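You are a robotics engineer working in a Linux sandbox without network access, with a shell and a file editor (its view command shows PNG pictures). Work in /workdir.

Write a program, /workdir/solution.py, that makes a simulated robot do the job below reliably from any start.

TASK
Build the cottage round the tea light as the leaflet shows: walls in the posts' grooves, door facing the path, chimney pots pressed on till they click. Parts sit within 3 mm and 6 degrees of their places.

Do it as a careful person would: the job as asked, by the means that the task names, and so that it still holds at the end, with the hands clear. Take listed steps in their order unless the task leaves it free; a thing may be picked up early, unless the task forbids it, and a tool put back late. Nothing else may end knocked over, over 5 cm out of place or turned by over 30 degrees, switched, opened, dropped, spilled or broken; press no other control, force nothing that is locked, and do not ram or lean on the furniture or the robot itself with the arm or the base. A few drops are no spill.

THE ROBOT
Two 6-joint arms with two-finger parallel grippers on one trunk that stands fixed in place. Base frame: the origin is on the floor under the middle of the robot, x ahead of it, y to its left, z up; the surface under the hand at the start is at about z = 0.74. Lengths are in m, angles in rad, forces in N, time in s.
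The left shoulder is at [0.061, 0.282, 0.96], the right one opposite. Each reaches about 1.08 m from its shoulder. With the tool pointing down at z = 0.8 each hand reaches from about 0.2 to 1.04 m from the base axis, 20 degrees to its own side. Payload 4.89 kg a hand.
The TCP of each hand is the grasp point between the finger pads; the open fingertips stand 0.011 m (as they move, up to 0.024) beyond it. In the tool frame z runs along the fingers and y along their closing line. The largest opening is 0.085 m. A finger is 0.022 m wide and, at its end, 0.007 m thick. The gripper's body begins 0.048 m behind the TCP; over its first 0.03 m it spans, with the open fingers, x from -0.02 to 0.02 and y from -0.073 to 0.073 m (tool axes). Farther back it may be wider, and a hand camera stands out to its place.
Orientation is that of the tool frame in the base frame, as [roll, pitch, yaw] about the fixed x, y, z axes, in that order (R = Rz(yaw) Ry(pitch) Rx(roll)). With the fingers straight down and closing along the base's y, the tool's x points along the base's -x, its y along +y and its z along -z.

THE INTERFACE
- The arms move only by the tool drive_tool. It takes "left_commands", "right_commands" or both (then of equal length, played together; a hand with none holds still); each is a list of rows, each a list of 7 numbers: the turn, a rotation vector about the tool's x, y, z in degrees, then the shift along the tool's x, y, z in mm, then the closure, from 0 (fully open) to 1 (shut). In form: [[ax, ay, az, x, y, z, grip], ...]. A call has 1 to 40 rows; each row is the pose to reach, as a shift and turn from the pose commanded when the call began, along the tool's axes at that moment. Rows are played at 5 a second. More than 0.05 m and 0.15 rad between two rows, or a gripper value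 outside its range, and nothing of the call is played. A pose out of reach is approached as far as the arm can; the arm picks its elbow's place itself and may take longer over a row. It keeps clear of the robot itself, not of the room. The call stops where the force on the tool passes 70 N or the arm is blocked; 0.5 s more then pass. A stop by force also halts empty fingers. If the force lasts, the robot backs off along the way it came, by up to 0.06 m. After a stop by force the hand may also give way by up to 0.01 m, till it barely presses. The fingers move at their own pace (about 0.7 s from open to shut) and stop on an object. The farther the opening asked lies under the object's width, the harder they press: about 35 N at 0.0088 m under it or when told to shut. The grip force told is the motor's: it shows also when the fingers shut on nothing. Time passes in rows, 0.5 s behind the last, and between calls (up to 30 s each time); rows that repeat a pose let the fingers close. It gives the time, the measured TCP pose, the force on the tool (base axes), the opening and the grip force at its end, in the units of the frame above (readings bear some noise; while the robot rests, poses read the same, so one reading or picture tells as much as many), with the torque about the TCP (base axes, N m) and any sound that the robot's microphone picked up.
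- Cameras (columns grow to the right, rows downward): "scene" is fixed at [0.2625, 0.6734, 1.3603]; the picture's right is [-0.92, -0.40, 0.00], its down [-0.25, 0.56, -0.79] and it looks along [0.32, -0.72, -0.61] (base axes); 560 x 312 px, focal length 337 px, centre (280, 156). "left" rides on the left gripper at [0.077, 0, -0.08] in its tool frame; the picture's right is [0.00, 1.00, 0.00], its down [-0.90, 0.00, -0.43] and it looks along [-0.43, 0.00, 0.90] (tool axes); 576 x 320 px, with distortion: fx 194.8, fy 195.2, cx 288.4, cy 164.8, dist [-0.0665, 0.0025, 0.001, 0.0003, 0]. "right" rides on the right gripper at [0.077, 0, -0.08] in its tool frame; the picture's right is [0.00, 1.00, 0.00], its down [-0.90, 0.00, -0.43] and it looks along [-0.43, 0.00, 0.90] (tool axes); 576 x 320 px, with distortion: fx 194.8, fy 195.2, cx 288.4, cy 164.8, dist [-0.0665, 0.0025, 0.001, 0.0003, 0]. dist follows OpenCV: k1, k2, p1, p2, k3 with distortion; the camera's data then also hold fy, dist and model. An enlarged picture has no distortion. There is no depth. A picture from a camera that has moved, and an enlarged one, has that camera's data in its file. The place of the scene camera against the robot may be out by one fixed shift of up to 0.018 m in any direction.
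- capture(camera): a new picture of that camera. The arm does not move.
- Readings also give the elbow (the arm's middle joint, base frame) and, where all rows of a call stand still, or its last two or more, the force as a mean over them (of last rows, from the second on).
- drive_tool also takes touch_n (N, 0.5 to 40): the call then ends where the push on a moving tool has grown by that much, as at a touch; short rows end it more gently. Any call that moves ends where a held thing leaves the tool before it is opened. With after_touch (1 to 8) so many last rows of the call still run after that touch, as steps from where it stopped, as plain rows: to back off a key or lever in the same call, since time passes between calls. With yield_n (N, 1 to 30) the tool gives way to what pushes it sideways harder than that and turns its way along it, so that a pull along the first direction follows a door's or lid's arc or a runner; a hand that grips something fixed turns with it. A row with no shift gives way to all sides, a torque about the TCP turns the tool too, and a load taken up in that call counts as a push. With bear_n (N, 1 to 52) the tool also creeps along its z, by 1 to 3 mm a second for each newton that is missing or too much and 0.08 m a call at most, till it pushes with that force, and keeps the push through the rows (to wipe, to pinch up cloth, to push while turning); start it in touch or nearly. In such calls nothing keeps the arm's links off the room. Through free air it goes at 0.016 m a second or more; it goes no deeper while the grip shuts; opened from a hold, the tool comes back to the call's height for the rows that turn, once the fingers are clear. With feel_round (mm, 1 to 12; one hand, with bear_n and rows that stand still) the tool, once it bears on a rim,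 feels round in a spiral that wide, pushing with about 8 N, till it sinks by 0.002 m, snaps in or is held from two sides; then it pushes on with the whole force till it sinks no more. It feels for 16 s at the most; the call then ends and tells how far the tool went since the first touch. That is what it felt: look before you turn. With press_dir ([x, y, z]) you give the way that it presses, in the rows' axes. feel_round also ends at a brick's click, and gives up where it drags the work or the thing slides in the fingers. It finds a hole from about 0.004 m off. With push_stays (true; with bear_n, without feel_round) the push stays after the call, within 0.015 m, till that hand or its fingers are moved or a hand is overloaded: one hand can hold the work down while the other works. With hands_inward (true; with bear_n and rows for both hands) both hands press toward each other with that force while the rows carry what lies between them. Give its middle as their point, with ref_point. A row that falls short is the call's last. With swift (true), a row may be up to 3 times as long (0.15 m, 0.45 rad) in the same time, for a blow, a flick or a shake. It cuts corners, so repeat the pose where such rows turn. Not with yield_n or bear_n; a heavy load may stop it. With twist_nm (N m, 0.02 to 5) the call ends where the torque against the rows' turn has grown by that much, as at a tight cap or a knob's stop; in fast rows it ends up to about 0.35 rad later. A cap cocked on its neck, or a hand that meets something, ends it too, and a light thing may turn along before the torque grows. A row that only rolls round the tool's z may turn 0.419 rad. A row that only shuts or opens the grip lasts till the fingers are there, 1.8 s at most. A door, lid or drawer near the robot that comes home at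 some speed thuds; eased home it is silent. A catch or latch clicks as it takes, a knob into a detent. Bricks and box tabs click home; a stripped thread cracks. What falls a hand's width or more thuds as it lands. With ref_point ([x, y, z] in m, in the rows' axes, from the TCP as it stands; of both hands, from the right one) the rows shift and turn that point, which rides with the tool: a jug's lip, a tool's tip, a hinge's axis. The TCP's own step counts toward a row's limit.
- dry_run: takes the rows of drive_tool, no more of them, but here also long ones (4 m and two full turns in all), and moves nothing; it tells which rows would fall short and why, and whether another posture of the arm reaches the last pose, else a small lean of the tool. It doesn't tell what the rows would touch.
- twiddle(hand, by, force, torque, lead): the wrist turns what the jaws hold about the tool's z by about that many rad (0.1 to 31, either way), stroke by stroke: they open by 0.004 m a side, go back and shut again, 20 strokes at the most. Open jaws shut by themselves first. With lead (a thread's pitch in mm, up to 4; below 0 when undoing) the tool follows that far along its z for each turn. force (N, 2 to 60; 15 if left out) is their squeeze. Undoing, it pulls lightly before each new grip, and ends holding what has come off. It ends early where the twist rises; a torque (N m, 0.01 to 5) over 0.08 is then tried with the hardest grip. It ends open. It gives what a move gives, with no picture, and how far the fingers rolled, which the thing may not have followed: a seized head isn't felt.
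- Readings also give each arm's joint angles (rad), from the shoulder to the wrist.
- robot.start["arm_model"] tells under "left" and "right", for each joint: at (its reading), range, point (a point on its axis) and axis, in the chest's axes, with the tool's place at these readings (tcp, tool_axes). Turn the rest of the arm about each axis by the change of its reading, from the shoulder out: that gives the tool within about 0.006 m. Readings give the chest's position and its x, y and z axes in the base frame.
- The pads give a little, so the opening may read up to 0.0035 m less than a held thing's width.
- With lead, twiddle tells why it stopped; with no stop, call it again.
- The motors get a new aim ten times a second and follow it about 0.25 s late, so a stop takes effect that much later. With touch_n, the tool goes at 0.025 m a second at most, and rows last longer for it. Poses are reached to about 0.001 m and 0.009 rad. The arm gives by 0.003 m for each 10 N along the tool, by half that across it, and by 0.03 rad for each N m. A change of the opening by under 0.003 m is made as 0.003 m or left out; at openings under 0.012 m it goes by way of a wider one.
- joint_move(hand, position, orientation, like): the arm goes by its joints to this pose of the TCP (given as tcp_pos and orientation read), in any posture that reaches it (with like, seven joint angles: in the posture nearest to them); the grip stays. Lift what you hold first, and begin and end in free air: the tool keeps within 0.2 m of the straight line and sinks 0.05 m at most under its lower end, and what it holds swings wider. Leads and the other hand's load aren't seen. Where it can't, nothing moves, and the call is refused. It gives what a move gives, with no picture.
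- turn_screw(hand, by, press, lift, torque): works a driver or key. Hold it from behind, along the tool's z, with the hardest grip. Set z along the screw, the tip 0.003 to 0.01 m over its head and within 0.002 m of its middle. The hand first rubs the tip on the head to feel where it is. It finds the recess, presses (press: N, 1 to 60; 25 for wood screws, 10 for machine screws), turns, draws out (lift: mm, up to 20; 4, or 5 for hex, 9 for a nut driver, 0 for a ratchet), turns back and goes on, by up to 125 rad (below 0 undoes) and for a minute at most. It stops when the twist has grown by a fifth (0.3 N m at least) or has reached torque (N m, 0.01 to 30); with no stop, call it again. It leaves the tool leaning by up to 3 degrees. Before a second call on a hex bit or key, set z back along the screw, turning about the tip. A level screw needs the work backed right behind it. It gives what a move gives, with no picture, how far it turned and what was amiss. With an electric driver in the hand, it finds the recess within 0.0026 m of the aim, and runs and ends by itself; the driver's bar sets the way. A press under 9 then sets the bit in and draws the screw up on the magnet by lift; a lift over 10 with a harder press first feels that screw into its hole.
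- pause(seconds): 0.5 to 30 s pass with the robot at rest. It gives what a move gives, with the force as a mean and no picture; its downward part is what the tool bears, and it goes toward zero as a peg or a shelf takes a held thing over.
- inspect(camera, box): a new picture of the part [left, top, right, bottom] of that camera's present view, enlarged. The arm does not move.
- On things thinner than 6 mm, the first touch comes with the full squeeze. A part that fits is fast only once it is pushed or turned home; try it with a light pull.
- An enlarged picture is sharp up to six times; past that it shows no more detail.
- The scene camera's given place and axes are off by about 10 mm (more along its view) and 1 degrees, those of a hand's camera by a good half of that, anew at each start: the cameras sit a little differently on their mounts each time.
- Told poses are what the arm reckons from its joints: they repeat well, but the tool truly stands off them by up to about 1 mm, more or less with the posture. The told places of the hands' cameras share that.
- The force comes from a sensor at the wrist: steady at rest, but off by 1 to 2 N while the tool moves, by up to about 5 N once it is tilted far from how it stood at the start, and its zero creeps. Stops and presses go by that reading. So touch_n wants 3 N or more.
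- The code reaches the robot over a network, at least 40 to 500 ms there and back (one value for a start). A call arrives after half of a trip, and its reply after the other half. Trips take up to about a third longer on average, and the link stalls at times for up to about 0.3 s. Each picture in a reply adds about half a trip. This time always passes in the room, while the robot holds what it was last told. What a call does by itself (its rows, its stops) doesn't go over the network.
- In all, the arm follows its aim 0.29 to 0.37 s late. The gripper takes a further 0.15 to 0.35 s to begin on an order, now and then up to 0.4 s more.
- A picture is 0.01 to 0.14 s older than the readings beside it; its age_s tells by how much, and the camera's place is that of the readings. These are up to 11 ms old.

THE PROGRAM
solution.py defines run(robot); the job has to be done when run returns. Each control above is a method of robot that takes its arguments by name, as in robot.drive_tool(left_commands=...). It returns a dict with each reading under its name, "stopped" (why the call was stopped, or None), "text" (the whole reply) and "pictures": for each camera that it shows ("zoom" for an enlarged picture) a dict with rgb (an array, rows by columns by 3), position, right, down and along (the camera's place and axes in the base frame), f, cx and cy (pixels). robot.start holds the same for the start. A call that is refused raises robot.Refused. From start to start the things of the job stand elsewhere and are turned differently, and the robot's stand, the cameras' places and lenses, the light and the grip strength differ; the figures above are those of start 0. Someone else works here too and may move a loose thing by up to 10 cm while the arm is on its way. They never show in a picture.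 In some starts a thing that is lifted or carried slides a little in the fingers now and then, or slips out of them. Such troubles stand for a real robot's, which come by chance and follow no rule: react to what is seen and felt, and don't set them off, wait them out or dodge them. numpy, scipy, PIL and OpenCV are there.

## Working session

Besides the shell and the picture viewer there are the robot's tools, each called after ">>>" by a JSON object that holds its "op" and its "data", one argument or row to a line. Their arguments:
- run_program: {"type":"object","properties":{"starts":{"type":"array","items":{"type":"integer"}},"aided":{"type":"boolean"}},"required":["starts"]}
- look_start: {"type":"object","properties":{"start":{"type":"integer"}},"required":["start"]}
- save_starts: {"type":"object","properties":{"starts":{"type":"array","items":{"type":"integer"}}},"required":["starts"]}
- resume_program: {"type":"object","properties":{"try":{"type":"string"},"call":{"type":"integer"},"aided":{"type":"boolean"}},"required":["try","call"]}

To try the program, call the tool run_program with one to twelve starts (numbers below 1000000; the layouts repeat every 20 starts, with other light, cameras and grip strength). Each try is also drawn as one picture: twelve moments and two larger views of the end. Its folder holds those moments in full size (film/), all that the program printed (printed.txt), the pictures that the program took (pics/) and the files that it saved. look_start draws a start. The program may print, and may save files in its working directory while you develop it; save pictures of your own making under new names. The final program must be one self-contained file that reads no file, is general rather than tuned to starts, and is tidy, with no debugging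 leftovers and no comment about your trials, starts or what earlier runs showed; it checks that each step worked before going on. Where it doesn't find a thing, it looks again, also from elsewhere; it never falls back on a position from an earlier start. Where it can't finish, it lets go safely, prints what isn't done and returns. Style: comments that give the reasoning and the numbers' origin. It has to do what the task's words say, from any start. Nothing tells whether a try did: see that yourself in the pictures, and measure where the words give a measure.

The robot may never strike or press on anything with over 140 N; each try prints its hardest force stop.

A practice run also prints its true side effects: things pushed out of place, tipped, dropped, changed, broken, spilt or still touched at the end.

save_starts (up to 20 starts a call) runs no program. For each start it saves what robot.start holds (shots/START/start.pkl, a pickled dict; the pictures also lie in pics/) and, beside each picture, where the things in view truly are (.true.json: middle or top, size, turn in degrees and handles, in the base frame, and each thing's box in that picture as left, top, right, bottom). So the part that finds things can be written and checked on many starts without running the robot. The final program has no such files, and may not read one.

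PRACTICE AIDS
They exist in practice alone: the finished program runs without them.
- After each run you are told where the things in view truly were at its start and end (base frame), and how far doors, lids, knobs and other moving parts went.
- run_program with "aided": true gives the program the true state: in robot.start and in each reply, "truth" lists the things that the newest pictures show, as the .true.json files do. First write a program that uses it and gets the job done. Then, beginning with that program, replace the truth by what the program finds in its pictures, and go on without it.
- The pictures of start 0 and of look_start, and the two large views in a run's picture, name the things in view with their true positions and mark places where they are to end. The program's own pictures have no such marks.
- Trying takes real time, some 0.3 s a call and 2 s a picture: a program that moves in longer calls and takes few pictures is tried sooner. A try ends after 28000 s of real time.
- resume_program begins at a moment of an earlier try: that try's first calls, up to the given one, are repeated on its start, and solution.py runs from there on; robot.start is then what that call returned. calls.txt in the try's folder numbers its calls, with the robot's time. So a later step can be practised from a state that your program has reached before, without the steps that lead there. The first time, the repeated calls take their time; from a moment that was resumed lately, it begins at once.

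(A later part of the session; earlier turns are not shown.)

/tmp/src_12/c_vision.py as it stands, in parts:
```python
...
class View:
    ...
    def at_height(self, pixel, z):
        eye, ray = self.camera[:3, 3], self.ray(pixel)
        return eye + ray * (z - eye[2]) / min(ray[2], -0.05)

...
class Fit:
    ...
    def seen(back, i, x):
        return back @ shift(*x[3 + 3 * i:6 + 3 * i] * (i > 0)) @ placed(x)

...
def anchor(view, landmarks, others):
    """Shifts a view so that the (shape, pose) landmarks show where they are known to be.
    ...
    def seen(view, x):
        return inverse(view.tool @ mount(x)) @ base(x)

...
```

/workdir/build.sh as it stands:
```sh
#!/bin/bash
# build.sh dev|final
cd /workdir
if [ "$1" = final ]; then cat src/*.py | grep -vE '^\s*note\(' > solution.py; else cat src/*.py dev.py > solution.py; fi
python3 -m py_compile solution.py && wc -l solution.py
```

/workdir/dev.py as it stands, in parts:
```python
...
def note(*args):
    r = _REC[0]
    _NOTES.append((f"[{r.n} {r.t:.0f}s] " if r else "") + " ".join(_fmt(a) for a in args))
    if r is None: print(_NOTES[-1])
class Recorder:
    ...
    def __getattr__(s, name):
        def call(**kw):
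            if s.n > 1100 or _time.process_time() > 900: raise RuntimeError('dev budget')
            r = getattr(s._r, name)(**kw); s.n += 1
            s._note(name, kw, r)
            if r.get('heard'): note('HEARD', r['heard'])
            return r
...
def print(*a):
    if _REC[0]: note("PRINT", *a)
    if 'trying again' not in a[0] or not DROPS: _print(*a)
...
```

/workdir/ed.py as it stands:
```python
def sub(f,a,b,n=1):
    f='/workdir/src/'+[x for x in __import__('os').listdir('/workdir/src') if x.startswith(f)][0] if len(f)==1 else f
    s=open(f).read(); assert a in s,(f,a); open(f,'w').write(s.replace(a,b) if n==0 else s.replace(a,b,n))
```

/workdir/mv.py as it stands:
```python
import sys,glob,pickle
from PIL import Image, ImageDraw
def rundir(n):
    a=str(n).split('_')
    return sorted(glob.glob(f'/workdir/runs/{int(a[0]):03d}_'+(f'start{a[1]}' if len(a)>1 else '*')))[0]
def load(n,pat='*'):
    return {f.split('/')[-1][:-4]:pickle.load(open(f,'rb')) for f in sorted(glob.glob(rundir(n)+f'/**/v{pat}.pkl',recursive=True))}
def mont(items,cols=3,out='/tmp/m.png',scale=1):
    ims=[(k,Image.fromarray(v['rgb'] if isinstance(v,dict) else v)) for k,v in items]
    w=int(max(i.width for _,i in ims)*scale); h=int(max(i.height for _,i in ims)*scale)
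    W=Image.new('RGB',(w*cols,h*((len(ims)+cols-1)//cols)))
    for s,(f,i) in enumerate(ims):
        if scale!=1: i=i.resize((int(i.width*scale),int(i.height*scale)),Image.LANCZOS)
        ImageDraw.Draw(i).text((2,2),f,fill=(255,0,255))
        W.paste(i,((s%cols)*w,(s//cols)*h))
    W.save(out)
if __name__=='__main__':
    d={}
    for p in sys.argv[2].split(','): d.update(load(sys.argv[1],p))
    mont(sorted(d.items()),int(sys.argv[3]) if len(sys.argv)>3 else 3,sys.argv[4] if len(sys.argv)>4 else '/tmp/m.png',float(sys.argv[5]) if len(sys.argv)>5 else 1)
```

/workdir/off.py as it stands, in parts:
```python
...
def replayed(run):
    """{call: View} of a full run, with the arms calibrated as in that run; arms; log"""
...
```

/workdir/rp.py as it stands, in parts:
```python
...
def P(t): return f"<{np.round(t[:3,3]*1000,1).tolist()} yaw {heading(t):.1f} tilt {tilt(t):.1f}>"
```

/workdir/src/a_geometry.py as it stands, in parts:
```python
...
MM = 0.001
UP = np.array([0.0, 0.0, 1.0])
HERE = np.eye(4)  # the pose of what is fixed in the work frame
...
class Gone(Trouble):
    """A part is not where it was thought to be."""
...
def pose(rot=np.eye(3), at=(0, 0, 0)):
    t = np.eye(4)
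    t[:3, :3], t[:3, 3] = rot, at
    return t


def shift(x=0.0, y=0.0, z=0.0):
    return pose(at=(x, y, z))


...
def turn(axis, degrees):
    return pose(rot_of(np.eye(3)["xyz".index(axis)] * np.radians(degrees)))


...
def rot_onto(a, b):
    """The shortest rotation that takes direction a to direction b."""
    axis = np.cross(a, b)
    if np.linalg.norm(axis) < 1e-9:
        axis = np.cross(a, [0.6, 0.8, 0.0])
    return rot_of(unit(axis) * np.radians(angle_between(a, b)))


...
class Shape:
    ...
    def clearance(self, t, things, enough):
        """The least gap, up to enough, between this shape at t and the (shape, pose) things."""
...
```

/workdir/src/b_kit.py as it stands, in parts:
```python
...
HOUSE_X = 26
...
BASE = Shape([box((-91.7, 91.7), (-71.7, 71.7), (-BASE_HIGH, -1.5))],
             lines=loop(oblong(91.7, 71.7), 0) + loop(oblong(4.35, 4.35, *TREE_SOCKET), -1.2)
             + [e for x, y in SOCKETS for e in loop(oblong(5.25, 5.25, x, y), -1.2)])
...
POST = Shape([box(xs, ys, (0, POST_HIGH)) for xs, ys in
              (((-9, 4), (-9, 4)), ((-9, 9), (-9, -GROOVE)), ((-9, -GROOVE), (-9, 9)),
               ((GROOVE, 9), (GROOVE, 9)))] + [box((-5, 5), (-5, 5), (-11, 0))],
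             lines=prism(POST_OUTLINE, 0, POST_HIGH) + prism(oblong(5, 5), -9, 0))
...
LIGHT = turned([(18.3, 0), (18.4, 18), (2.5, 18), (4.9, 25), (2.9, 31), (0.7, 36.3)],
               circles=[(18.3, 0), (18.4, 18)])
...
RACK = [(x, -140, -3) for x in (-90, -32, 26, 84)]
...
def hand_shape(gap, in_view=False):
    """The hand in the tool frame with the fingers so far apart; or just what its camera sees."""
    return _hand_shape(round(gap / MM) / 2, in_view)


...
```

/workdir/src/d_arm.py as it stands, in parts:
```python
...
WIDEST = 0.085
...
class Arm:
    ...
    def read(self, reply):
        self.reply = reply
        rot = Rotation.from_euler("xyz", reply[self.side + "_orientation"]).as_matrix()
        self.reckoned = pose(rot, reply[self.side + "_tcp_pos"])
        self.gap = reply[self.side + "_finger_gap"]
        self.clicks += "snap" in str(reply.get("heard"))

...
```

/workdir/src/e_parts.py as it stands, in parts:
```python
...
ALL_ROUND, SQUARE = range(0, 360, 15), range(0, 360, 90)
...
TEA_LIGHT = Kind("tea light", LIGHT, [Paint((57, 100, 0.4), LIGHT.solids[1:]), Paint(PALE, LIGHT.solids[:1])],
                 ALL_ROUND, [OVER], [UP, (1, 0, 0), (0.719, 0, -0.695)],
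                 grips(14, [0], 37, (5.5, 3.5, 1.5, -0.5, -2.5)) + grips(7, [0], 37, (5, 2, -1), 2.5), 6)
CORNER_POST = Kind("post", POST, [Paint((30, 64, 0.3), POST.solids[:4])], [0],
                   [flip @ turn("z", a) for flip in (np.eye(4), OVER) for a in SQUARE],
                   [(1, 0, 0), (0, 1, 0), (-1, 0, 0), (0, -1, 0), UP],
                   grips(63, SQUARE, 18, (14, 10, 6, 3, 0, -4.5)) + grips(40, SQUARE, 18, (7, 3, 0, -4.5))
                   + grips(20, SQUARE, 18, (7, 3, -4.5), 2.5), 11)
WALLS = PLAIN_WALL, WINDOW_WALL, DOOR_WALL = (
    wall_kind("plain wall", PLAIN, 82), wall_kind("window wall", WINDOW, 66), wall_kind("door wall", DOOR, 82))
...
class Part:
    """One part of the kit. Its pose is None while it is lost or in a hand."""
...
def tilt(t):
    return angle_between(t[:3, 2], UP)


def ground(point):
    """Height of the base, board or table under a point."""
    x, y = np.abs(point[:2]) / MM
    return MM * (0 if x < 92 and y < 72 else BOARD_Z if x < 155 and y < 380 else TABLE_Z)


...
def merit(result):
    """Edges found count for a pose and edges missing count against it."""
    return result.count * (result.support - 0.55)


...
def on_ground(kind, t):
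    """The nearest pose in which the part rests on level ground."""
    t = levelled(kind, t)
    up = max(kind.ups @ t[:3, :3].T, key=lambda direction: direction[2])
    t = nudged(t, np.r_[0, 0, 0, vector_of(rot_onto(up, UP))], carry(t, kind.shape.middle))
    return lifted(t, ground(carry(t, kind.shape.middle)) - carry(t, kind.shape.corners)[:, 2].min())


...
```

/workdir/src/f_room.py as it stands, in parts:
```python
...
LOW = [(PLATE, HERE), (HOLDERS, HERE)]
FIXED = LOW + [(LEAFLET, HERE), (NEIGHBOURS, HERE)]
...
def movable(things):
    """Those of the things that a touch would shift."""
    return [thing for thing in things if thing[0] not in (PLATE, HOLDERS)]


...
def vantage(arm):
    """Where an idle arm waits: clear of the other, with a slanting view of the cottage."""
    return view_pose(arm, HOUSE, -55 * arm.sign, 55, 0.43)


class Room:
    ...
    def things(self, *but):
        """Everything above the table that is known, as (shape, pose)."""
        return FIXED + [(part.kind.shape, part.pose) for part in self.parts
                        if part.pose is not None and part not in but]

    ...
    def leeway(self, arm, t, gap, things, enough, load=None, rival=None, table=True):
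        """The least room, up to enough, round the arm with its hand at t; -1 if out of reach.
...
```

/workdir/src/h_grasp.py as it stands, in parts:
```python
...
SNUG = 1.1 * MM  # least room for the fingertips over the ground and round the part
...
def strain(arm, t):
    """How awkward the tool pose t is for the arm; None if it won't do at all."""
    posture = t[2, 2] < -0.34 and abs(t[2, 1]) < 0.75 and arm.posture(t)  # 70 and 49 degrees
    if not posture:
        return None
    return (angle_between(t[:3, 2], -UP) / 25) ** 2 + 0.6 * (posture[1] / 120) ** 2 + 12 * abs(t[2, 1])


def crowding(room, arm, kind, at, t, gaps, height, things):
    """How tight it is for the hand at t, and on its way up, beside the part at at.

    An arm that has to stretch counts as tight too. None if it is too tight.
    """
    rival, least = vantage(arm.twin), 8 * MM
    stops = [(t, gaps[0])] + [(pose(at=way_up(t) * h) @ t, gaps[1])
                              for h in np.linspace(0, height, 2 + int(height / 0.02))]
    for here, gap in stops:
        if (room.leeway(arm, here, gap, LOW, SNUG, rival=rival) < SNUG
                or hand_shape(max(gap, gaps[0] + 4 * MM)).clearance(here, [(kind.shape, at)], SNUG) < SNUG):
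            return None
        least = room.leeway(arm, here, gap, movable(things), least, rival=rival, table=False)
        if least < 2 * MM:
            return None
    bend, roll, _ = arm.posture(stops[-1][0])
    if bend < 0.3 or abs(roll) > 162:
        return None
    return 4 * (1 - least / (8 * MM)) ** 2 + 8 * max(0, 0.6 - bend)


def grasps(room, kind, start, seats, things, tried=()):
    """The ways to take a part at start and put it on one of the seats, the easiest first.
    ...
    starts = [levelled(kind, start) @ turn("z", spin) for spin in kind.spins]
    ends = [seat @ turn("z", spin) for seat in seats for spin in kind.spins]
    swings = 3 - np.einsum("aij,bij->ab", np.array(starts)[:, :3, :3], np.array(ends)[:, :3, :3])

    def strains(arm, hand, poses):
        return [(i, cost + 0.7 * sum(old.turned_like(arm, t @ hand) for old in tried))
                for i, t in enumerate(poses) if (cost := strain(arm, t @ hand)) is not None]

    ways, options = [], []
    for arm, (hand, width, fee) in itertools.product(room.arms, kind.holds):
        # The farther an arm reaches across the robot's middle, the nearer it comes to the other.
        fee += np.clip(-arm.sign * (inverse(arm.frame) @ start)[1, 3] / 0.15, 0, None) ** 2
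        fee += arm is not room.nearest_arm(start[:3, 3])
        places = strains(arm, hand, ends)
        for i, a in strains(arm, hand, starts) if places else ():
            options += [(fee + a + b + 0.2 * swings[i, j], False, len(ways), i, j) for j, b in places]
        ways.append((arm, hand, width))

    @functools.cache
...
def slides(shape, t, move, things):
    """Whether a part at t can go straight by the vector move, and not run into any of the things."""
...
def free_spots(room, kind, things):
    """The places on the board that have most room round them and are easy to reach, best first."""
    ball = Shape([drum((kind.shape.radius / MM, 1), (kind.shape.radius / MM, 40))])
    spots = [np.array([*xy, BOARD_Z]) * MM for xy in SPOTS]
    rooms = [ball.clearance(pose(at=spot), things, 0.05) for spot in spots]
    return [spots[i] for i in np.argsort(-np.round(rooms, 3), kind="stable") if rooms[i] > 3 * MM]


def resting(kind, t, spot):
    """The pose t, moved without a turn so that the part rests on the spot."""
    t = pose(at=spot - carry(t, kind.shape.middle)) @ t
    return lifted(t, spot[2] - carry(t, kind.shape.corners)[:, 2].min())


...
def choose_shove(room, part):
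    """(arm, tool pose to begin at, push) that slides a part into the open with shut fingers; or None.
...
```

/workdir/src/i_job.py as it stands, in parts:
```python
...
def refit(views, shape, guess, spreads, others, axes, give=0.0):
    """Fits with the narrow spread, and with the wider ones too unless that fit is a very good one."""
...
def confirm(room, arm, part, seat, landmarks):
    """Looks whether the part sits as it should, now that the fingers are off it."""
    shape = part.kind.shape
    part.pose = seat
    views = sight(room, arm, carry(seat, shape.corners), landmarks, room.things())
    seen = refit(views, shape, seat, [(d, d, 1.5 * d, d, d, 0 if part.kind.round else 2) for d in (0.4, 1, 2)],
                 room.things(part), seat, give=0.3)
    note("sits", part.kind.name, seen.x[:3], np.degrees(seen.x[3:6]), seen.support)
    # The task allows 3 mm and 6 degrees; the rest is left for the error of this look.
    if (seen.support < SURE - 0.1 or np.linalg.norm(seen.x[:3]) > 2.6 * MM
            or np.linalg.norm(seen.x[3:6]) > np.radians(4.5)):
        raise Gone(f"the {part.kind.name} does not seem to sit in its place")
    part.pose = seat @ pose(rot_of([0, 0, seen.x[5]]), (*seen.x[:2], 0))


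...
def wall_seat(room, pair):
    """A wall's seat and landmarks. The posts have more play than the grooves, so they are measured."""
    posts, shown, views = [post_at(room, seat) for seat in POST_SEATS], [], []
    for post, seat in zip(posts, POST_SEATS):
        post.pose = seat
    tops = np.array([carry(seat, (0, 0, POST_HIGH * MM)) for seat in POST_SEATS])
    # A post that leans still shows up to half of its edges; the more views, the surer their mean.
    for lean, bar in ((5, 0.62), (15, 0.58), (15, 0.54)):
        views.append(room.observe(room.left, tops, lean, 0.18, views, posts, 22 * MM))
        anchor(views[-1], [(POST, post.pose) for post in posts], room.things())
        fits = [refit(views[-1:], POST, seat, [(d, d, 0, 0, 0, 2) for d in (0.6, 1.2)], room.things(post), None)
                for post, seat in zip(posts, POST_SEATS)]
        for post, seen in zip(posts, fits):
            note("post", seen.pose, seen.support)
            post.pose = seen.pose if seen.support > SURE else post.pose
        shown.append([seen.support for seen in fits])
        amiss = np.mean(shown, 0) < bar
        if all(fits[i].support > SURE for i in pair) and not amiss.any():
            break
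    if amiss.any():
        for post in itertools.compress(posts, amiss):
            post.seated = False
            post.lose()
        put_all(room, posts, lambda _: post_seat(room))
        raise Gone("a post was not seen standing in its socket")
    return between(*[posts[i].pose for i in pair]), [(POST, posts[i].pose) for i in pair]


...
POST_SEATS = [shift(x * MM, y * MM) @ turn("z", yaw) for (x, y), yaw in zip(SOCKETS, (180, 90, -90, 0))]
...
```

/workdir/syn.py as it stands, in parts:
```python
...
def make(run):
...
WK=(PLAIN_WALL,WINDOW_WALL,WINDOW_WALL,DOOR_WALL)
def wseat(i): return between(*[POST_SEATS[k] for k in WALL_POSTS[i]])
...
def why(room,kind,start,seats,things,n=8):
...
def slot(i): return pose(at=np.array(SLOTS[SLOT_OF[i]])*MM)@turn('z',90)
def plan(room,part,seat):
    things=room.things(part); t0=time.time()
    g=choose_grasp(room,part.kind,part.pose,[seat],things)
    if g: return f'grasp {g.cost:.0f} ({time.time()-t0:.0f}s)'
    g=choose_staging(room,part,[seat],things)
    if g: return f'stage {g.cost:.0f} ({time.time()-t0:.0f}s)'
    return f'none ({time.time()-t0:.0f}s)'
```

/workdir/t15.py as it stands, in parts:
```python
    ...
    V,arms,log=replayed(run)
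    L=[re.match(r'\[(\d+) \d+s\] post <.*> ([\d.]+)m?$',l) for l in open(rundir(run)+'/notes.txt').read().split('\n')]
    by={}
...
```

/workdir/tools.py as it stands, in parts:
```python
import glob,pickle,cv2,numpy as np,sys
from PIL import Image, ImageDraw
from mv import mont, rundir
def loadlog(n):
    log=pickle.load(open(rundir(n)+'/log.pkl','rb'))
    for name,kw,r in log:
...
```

```bash
cd /workdir; cat > /tmp/y.py <<'E'
import sys; sys.path.insert(0,'/workdir')
src=open('/workdir/mc_wall.py').read().split("    a=plan(")[0]
exec(src)
kind=part.kind; things=room.things(part)
print(P(t),np.round(t[:3,:3],2))
spot=free_spots(room,kind,things); print([s[:2]*1000 for s in spot[:6]])
arm=room.left; n=0
for hand,width,fee in kind.holds:
  for spin in (0,180):
    s=t@turn('z',spin); T=s@hand
    if strain(arm,T) is None or T[2,2]>-0.85: continue
    low=room.leeway(arm,T,width,LOW,0.005,rival=vantage(arm.twin)); low2=room.leeway(arm,T,min(width+.006,WIDEST),LOW,0.005,rival=vantage(arm.twin))
    mv=room.leeway(arm,T,width,movable(things),0.008,rival=vantage(arm.twin),table=False)
    if min(low,low2)>-0.001 and spin==0 and n<14: n+=1; print(width,round(fee,1),np.round(T[:3,3]*1000),np.round(T[:3,2],2),round(low*1000,1),round(low2*1000,1),round(mv*1000,1))
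why(room,kind,t,[resting(kind,on_ground(kind,t),spot[0])],things,3)
E
for s in 4 6 27; do python3 /tmp/y.py $s $((s+1)); done
```

```text
<[-22.3, 131.0, -11.2] yaw 80.8 tilt 80.8> [[ 0.16 -0.16  0.97]
 [ 0.99  0.   -0.16]
 [ 0.03  0.99  0.16]]
[array([-105., -320.]), array([ -60., -240.]), array([-105., -240.]), array([  80., -240.]), array([ -60., -320.]), array([ 80., 280.])]
0.082 8.0 [ 41. 120.  12.] [ 0.16 -0.   -0.99] -0.1 -0.3 2.1
0.082 3.3 [ 38. 121.  12.] [-0.08  0.04 -1.  ] 0.3 -0.9 3.1
0.082 8.0 [ 37. 121.  13.] [-0.08  0.04 -1.  ] 0.5 0.0 3.4
0.082 3.3 [ 44. 120.  13.] [ 0.39 -0.04 -0.92] 0.1 -0.8 -7.2
0.082 8.0 [ 44. 120.  14.] [ 0.39 -0.04 -0.92] 0.5 -0.1 -7.2
0.082 3.3 [ 37. 121.  12.] [-0.29  0.07 -0.95] 0.7 -0.7 -11.1
0.082 8.0 [ 37. 121.  13.] [-0.29  0.07 -0.95] 0.9 -0.3 -10.6
0.082 3.3 [ 39. 120.  13.] [-0.46  0.1  -0.88] 0.6 -0.8 -18.8
0.082 8.0 [ 39. 120.  14.] [-0.46  0.1  -0.88] 0.8 -0.1 -18.8
0.082 8.0 [ 12. 125.   7.] [ 0.16 -0.   -0.99] -0.8 -0.3 -7.6
0.082 8.0 [  8. 126.   8.] [-0.08  0.04 -1.  ] -0.2 0.9 -7.7
0.082 8.0 [ 15. 124.   9.] [ 0.39 -0.04 -0.92] -0.9 -0.1 -7.7
0.082 3.3 [-12. 129.   2.] [ 0.16 -0.   -0.99] 1.7 0.3 -12.0
0.082 8.0 [-13. 129.   3.] [ 0.16 -0.   -0.99] 1.7 0.3 -12.0
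<[107.4, 153.1, 0.7] yaw 15.7 tilt 93.5> [[ 0.93  0.25 -0.26]
 [ 0.26  0.    0.96]
 [ 0.24 -0.97 -0.06]]
[array([-105., -320.]), array([ -60., -240.]), array([-105., -240.]), array([  80., -240.]), array([ -60., -320.]), array([  10., -240.])]
0.066 1.7 [102. 165.  11.] [ 0.25  0.   -0.97] -0.9 0.1 8.0
0.066 3.3 [100. 165.  16.] [ 0.25  0.   -0.97] 3.1 0.2 8.0
0.066 8.0 [100. 165.  17.] [ 0.25  0.   -0.97] 3.1 0.2 8.0
0.066 1.7 [102. 163.  12.] [ 0.3  -0.23 -0.93] -0.5 0.4 8.0
0.066 3.3 [100. 163.  17.] [ 0.3  -0.23 -0.93] 4.1 1.2 8.0
0.066 8.0 [100. 163.  19.] [ 0.3  -0.23 -0.93] 4.1 1.2 8.0
0.066 1.7 [101. 167.  12.] [ 0.18  0.24 -0.96] -0.5 -0.6 8.0
0.066 3.3 [ 99. 167.  17.] [ 0.18  0.24 -0.96] 1.9 -0.3 8.0
0.066 8.0 [ 99. 167.  18.] [ 0.18  0.24 -0.96] 1.8 0.6 8.0
0.066 1.7 [102. 165.  11.] [ 0.25  0.   -0.97] -0.9 0.1 8.0
0.066 3.3 [100. 165.  16.] [ 0.25  0.   -0.97] 3.1 0.2 8.0
0.066 8.0 [100. 165.  17.] [ 0.25  0.   -0.97] 3.1 0.2 8.0
0.066 1.7 [101. 167.  12.] [ 0.18  0.24 -0.96] -0.5 -0.6 8.0
0.066 3.3 [ 99. 167.  17.] [ 0.18  0.24 -0.96] 1.9 -0.3 8.0
<[-54.5, 144.6, -4.0] yaw -3.7 tilt 89.6> [[ 0.97  0.23  0.06]
 [-0.06 -0.01  1.  ]
 [ 0.23 -0.97  0.01]]
[array([-105., -320.]), array([ -60., -240.]), array([-105., -240.]), array([  80., -240.]), array([ -60., -320.]), array([  10., -240.])]
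0.082 3.3 [-53. 212.   8.] [ 0.23 -0.01 -0.97] -0.3 0.1 8.0
0.082 8.0 [-53. 212.   9.] [ 0.23 -0.01 -0.97] 0.9 0.1 8.0
0.082 3.3 [-53. 215.   9.] [ 0.24  0.23 -0.94] -0.3 0.5 8.0
0.082 8.0 [-53. 215.  10.] [ 0.24  0.23 -0.94] 0.9 1.7 8.0
0.082 3.3 [-53. 216.  10.] [ 0.24  0.44 -0.87] -0.3 0.4 8.0
0.082 8.0 [-53. 216.  11.] [ 0.24  0.44 -0.87] 0.9 1.6 8.0
0.082 3.3 [-53. 212.   8.] [ 0.23 -0.01 -0.97] -0.3 0.1 8.0
0.082 8.0 [-53. 212.   9.] [ 0.23 -0.01 -0.97] 0.9 0.1 8.0
0.082 3.3 [-53. 215.   9.] [ 0.24  0.23 -0.94] -0.3 0.5 8.0
0.082 8.0 [-53. 215.  10.] [ 0.24  0.23 -0.94] 0.9 1.7 8.0
0.082 3.3 [-53. 216.  10.] [ 0.24  0.44 -0.87] -0.3 0.4 8.0
0.082 8.0 [-53. 216.  11.] [ 0.24  0.44 -0.87] 0.9 1.6 8.0
0.074 1.7 [-54. 182.   5.] [ 0.23 -0.01 -0.97] 0.7 1.5 7.7
0.074 3.3 [-56. 182.  10.] [ 0.23 -0.01 -0.97] 3.1 5.0 8.0
right 10.9 0.074 0.022 [ 0.77 -0.04 -0.64] 30.0 [ 0.6  -0.04 -0.8 ] -3.0 to False lifts 4 [True, True, True, True]
right 10.9 0.074 0.022 [ 0.77 -0.04 -0.64] 30.0 [ 0.6  -0.04 -0.8 ] -3.0 to False lifts 4 [True, True, True, True]
right 11.6 0.074 0.0 [ 0.77 -0.04 -0.64] 30.0 [ 0.6  -0.04 -0.8 ] -3.0 to False lifts 4 [True, False, True, True]
```

```bash
cd /workdir; python3 - <<'E'
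from ed import sub
sub('h','''    An arm that has to stretch counts as tight too. None if it is too tight.
    """
    rival, least = vantage(arm.twin), 8 * MM
''','''    An arm that has to stretch counts as tight too. The hand comes down by feel, so at a pinch the
    fingertips may go right to the ground. None if it is too tight.
    """
    rival, least, low = vantage(arm.twin), 8 * MM, SNUG
''')
sub('h','''        if (room.leeway(arm, here, gap, LOW, SNUG, rival=rival) < SNUG
                or hand_shape(max(gap, gaps[0] + 4 * MM)).clearance(here, [(kind.shape, at)], SNUG) < SNUG):
            return None
''','''        low = room.leeway(arm, here, gap, LOW, low, rival=rival)
        if (low < -0.5 * MM
                or hand_shape(max(gap, gaps[0] + 4 * MM)).clearance(here, [(kind.shape, at)], SNUG) < SNUG):
            return None
''')
sub('h','''    return 4 * (1 - least / (8 * MM)) ** 2 + 8 * max(0, 0.6 - bend)
''','''    return 4 * (1 - least / (8 * MM)) ** 2 + 8 * max(0, 0.6 - bend) + 10 * (SNUG - low) / MM
''')
E
for s in 4 6 27 20; do python3 mc_wall.py $s $((s+1)); done
```

```text
4 0 [ 14. 125.  -5.] z [ 0.97 -0.16  0.16] lean 9 | stage 23 (27s) |  | 
6 2 [ 98. 189.  -2.] z [-0.26  0.96 -0.06] lean 14 | none (14s) | none (14s) | [-12.  43.   0.]
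27 3 [-52. 182.  -4.] z [0.06 1.   0.01] lean 13 | grasp 35 (1s) |  | 
20 0 [ 47. 119.   0.] z [ 0.97 -0.24  0.1 ] lean 6 | stage 22 (65s) |  | 
```

```bash
cd /workdir; cat > /tmp/y.py <<'E'
import sys; sys.path.insert(0,'/workdir')
src=open('/workdir/mc_wall.py').read().split("    a=plan(")[0]
exec(src)
kind=part.kind; things=room.things(part); seat=wseat(i)
print(P(roof.pose))
lies = [turn("z", yaw) @ pose(rot_onto(up, UP)) for up in kind.ups for yaw in SQUARE]
for spot in free_spots(room,kind,things)[:16]:
    if spot[1]<0 and spot[0]!=-.06: continue
    row=[]
    for tt in lies:
        rest=resting(kind,tt,spot)
        a=next(grasps(room,kind,part.pose,[rest],things),None); b=next(grasps(room,kind,rest,[seat],things),None)
        row.append(f"{a and round(a.cost)}/{b and round(b.cost)}".replace('None','-'))
    print(spot*1000,row)
E
for s in 6; do python3 /tmp/y.py $s $((s+1)); done
```

```text
<[-28.5, 303.7, -9.5] yaw 66.4 tilt 0.0>
[ -60. -240.  -15.] ['-/12', '-/13', '-/12', '-/12', '-/12', '-/12', '-/12', '-/13', '-/1', '-/1', '-/1', '-/1']
[ -60. -320.  -15.] ['-/12', '-/13', '-/12', '-/12', '-/12', '-/12', '-/12', '-/13', '-/1', '-/1', '-/1', '-/1']
```

```bash
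cd /workdir; python3 - <<'E'
from ed import sub
sub('h','for x in (-60, 10, -105, 80)]','for x in (-60, 10, -105, 80, 112)]')
E
python3 mc_wall.py 6 7
cat > /tmp/y.py <<'E'
import sys; sys.path.insert(0,'/workdir')
from syn import *
room=make('20_42')
room.parts=[Part(CORNER_POST,pose(at=np.array(p)*MM)) for p in RACK]+[Part(WK[k],slot(k)) for k in range(4)]
t=pose(rot_onto(UP,np.array([np.cos(.476),-np.sin(.476),-.045])),np.array([-96.8,-101,4.8])*MM)
part=Part(TEA_LIGHT,t); room.parts.append(part)
things=room.things(part)
print([round(LIGHT.clearance(t,[th],.02)*1000,1) for th in things])
axis=t[:3,2]
for slant in range(0,360,30):
    b=slant+np.degrees(np.arctan2(axis[1],axis[0])); print(round(b),slides(LIGHT,t,turn('z',b)[:3,0]*.045,things),slides(LIGHT,t,turn('z',b)[:3,0]*.045,movable(things)))
import cProfile,pstats
pr=cProfile.Profile(); pr.enable()
print(plan(room,part,shift(HOUSE_X*MM)))
pr.disable(); pstats.Stats(pr).sort_stats('cumtime').print_stats(14)
t0=time.time(); sh=choose_shove(room,part); print(sh and (P(sh[1]),sh[2]),time.time()-t0)
E
python3 /tmp/y.py 2>&1 | cut -c1-150
```

```text
6 2 [ 98. 189.  -2.] z [-0.26  0.96 -0.06] lean 14 | stage 6 (9s) |  | 
[np.float64(13.2), np.float64(1.9), 20.0, 20.0, np.float64(5.5), 20.0, 20.0, 20.0, 20.0, 20.0, 20.0, 20.0]
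-27 False False
3 True True
33 False True
63 False True
93 False True
123 False True
153 True True
183 True True
213 False False
243 False False
273 False False
303 False False
none (187s)
         198793417 function calls in 187.135 seconds

   Ordered by: cumulative time
   List reduced from 169 to 14 due to restriction <14>

   ncalls  tottime  percall  cumtime  percall filename:lineno(function)
        1    0.000    0.000  187.135  187.135 /workdir/syn.py:50(plan)
       37    0.620    0.017  187.110    5.057 /workdir/src/h_grasp.py:74(grasps)
        1    0.000    0.000  183.531  183.531 /workdir/src/h_grasp.py:193(choose_staging)
       36    0.004    0.000  183.510    5.098 {built-in method builtins.next}
    35237    0.359    0.000  173.103    0.005 /workdir/src/h_grasp.py:97(at_pick)
   105711    1.703    0.000  170.834    0.002 /workdir/src/h_grasp.py:51(crowding)
   125196    3.327    0.000  130.953    0.001 /workdir/src/f_room.py:55(leeway)
   144701    8.438    0.000   86.173    0.001 /workdir/src/a_geometry.py:177(clearance)
  1024487    9.690    0.000   51.803    0.000 /workdir/src/a_geometry.py:113(gap)
   483818   18.361    0.000   40.376    0.000 /workdir/src/d_arm.py:79(posture)
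   105711    0.092    0.000   28.034    0.000 /workdir/src/f_room.py:29(vantage)
   105711    1.133    0.000   27.941    0.000 /workdir/src/f_room.py:17(view_pose)
   250392    0.626    0.000   24.618    0.000 /workdir/src/f_room.py:60(body)


('<[-46.8, -107.1, 18.9] yaw -87.3 tilt 155.0>', array([-0.08 , -0.004,  0.   ])) 14.002915620803833
```

```bash
cd /workdir; cat > t16.py <<'E'
from off import *
import off,re
from mv import rundir
off.note=note=lambda *a: None
run=sys.argv[1]
V,arms,log=replayed(run)
ns=[int(m.group(1)) for l in open(rundir(run)+'/notes.txt') if (m:=re.match(r'\[(\d+) \d+s\] sits post',l))]
out=[]
for n in ns:
    views=[V[n-1],V[n]]
    c=views[0].at_height(views[0].size/2,0.04); seat=min(POST_SEATS,key=lambda s:np.linalg.norm(s[:2,3]-c[:2]))
    for v in views: anchor(v,[(BASE,HERE)],FIXED+[(POST,seat)])
    fits=[refit(views,POST,seat@turn('z',a),[(d,d,1.5*d,d,d,2) for d in (0.4,1,2)],FIXED,seat,give=.3) for a in SQUARE]
    out.append(f"{n}:{[round(merit(f)) for f in fits]} {fits[0].support:.2f}")
print(run,' '.join(out))
E
for r in 20_50 20_43 20_47 19_60 19_62 19_66 19_67 19_69 19_71 19_74 19_77 19_78 19_83; do python3 t16.py $r; done
```

```text
20_50 152:[154, 80, -71, 3] 0.88 201:[90, 62, 15, 47] 0.78 220:[106, 165, 89, 30] 0.70 257:[108, -46, -98, 58] 0.85 279:[142, 93, -52, -1] 0.85 383:[-23, 23, 88, 41] 0.51
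20_43 114:[182, 83, 18, 119] 0.83 134:[146, 116, 52, 81] 0.77 172:[60, -13, -67, 9] 0.80 215:[161, 115, 44, 89] 0.81
20_47 141:[141, 15, -69, 60] 0.86 176:[133, 80, 22, 79] 0.76 199:[66, 5, -142, -72] 0.73 221:[135, 79, -39, 15] 0.84
19_60 100:[189, 99, 16, 104] 0.86 119:[167, 139, 67, 97] 0.81 137:[66, -3, -122, -45] 0.73 157:[140, 82, -39, 22] 0.84
19_62 96:[204, 86, 5, 121] 0.86 114:[167, 138, 55, 84] 0.79 133:[65, -7, -156, -80] 0.73 155:[129, 68, -76, -14] 0.82
19_66 100:[198, 83, 3, 117] 0.85 119:[156, 127, 50, 82] 0.77 141:[107, 20, -106, -18] 0.84 160:[133, 76, -62, -6] 0.83
19_67 97:[185, 80, 12, 117] 0.83 115:[174, 144, 60, 92] 0.79 137:[66, 12, -138, -69] 0.71 156:[142, 86, -58, -2] 0.85
19_69 100:[189, 84, 17, 120] 0.83 118:[146, 124, 46, 72] 0.75 138:[66, -2, -137, -70] 0.73 167:[115, 61, -67, -11] 0.79
19_71 103:[193, 89, 8, 112] 0.84 125:[159, 127, 53, 86] 0.78 145:[102, 22, -131, -47] 0.83 164:[128, 70, -74, -16] 0.82
19_74 98:[187, 86, 2, 103] 0.83 120:[165, 136, 54, 83] 0.79 138:[103, 21, -130, -44] 0.83 159:[121, 62, -64, -4] 0.81
19_77 153:[188, 126, 7, 70] 0.83 171:[162, 134, 62, 96] 0.79 190:[67, 0, -127, -72] 0.73 212:[139, 88, -40, 11] 0.84
19_78 100:[214, 92, 17, 134] 0.88 122:[175, 147, 68, 95] 0.81 144:[112, 34, -101, -25] 0.86 166:[139, 85, -42, 11] 0.85
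19_83 95:[194, 89, 10, 114] 0.84 114:[180, 145, 60, 94] 0.81 136:[68, 25, -123, -72] 0.73 158:[145, 86, -58, 2] 0.85
```

```bash
cd /workdir; python3 - <<'E'
from ed import sub
sub('i','''    seen = refit(views, shape, seat, [(d, d, 1.5 * d, d, d, 0 if part.kind.round else 2) for d in (0.4, 1, 2)],
                 room.things(part), seat, give=0.3)
    note("sits", part.kind.name, seen.x[:3], np.degrees(seen.x[3:6]), seen.support)
''','''    spreads = [(d, d, 1.5 * d, d, d, 0 if part.kind.round else 2) for d in (0.4, 1, 2)]
    # A post looks much the same each way round, so the other three ways are tried as well.
    seen, *rivals = [refit(views, shape, seat @ turn("z", a), spreads, room.things(part), seat, give=0.3)
                     for a in (SQUARE if part.kind is CORNER_POST else [0])]
    note("sits", part.kind.name, seen.x[:3], np.degrees(seen.x[3:6]), seen.support, [round(merit(f)) for f in [seen] + rivals])
    if any(merit(rival) > merit(seen) for rival in rivals):
        raise Gone("the post's grooves face the wrong way")
''')
sub('i','''    # A post that leans still shows up to half of its edges; the more views, the surer their mean.
''','''    # A wall that has fallen against a post tips it, but the post rights itself once that is taken.
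    fallen = [(p.kind.shape, p.pose) for p in room.parts if p.kind in WALLS and not p.seated and p.pose is not None]
    alone = [POST.clearance(seat, fallen, 5 * MM) >= 5 * MM for seat in POST_SEATS]
    # A post that leans still shows up to half of its edges; the more views, the surer their mean.
''')
sub('i','''        amiss = np.mean(shown, 0) < bar
''','''        amiss = (np.mean(shown, 0) < bar) & alone
''')
sub('h','''    options = []
    for slant, length in itertools.product(range(0, 360, 30), (45 * MM, 80 * MM)):
''','''    if tilt(part.pose) < 20 and shape.clearance(part.pose, LOW, 0.0) < -4 * MM:
        return None  # it stands in a socket or a slot
    options = []
    for slant, length in itertools.product(ALL_ROUND, (45 * MM, 80 * MM)):
''')
E
grep -n "def choose_shove" -A14 src/h_grasp.py
```

```text
216:def choose_shove(room, part):
217-    """(arm, tool pose to begin at, push) that slides a part into the open with shut fingers; or None.
218-
219-    Pushes along an earlier one, either way, count as less good.
220-    """
221-    shape, things, fingers = part.kind.shape, room.things(part), hand_shape(0.0)
222-    loose, middle, heights = movable(things), part.middle, carry(part.pose, shape.corners)[:, 2]
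223-    axis = part.pose[:3, 2 if 45 < tilt(part.pose) < 135 else 0]
224-    if tilt(part.pose) < 20 and shape.clearance(part.pose, LOW, 0.0) < -4 * MM:
225-        return None  # it stands in a socket or a slot
226-    options = []
227-    for slant, length in itertools.product(ALL_ROUND, (45 * MM, 80 * MM)):
228-        bearing = slant + np.degrees(np.arctan2(axis[1], axis[0]))
229-        push = turn("z", bearing)[:3, 0] * length
230-        if slides(shape, part.pose, push, things):
```

```bash
cd /workdir; echo "DROPS={'tea light':.5,'post':.25,'plain wall':.5,'window wall':.4,'door wall':.5,'roof':.6,'chimney pot':.4,'fir tree':.6}" > drops.cfg; cp drops.cfg drops_mid.cfg; sed -i 's/process_time() > 900/process_time() > 1200/' dev.py; ./build.sh dev
```

```text
2457 solution.py
```

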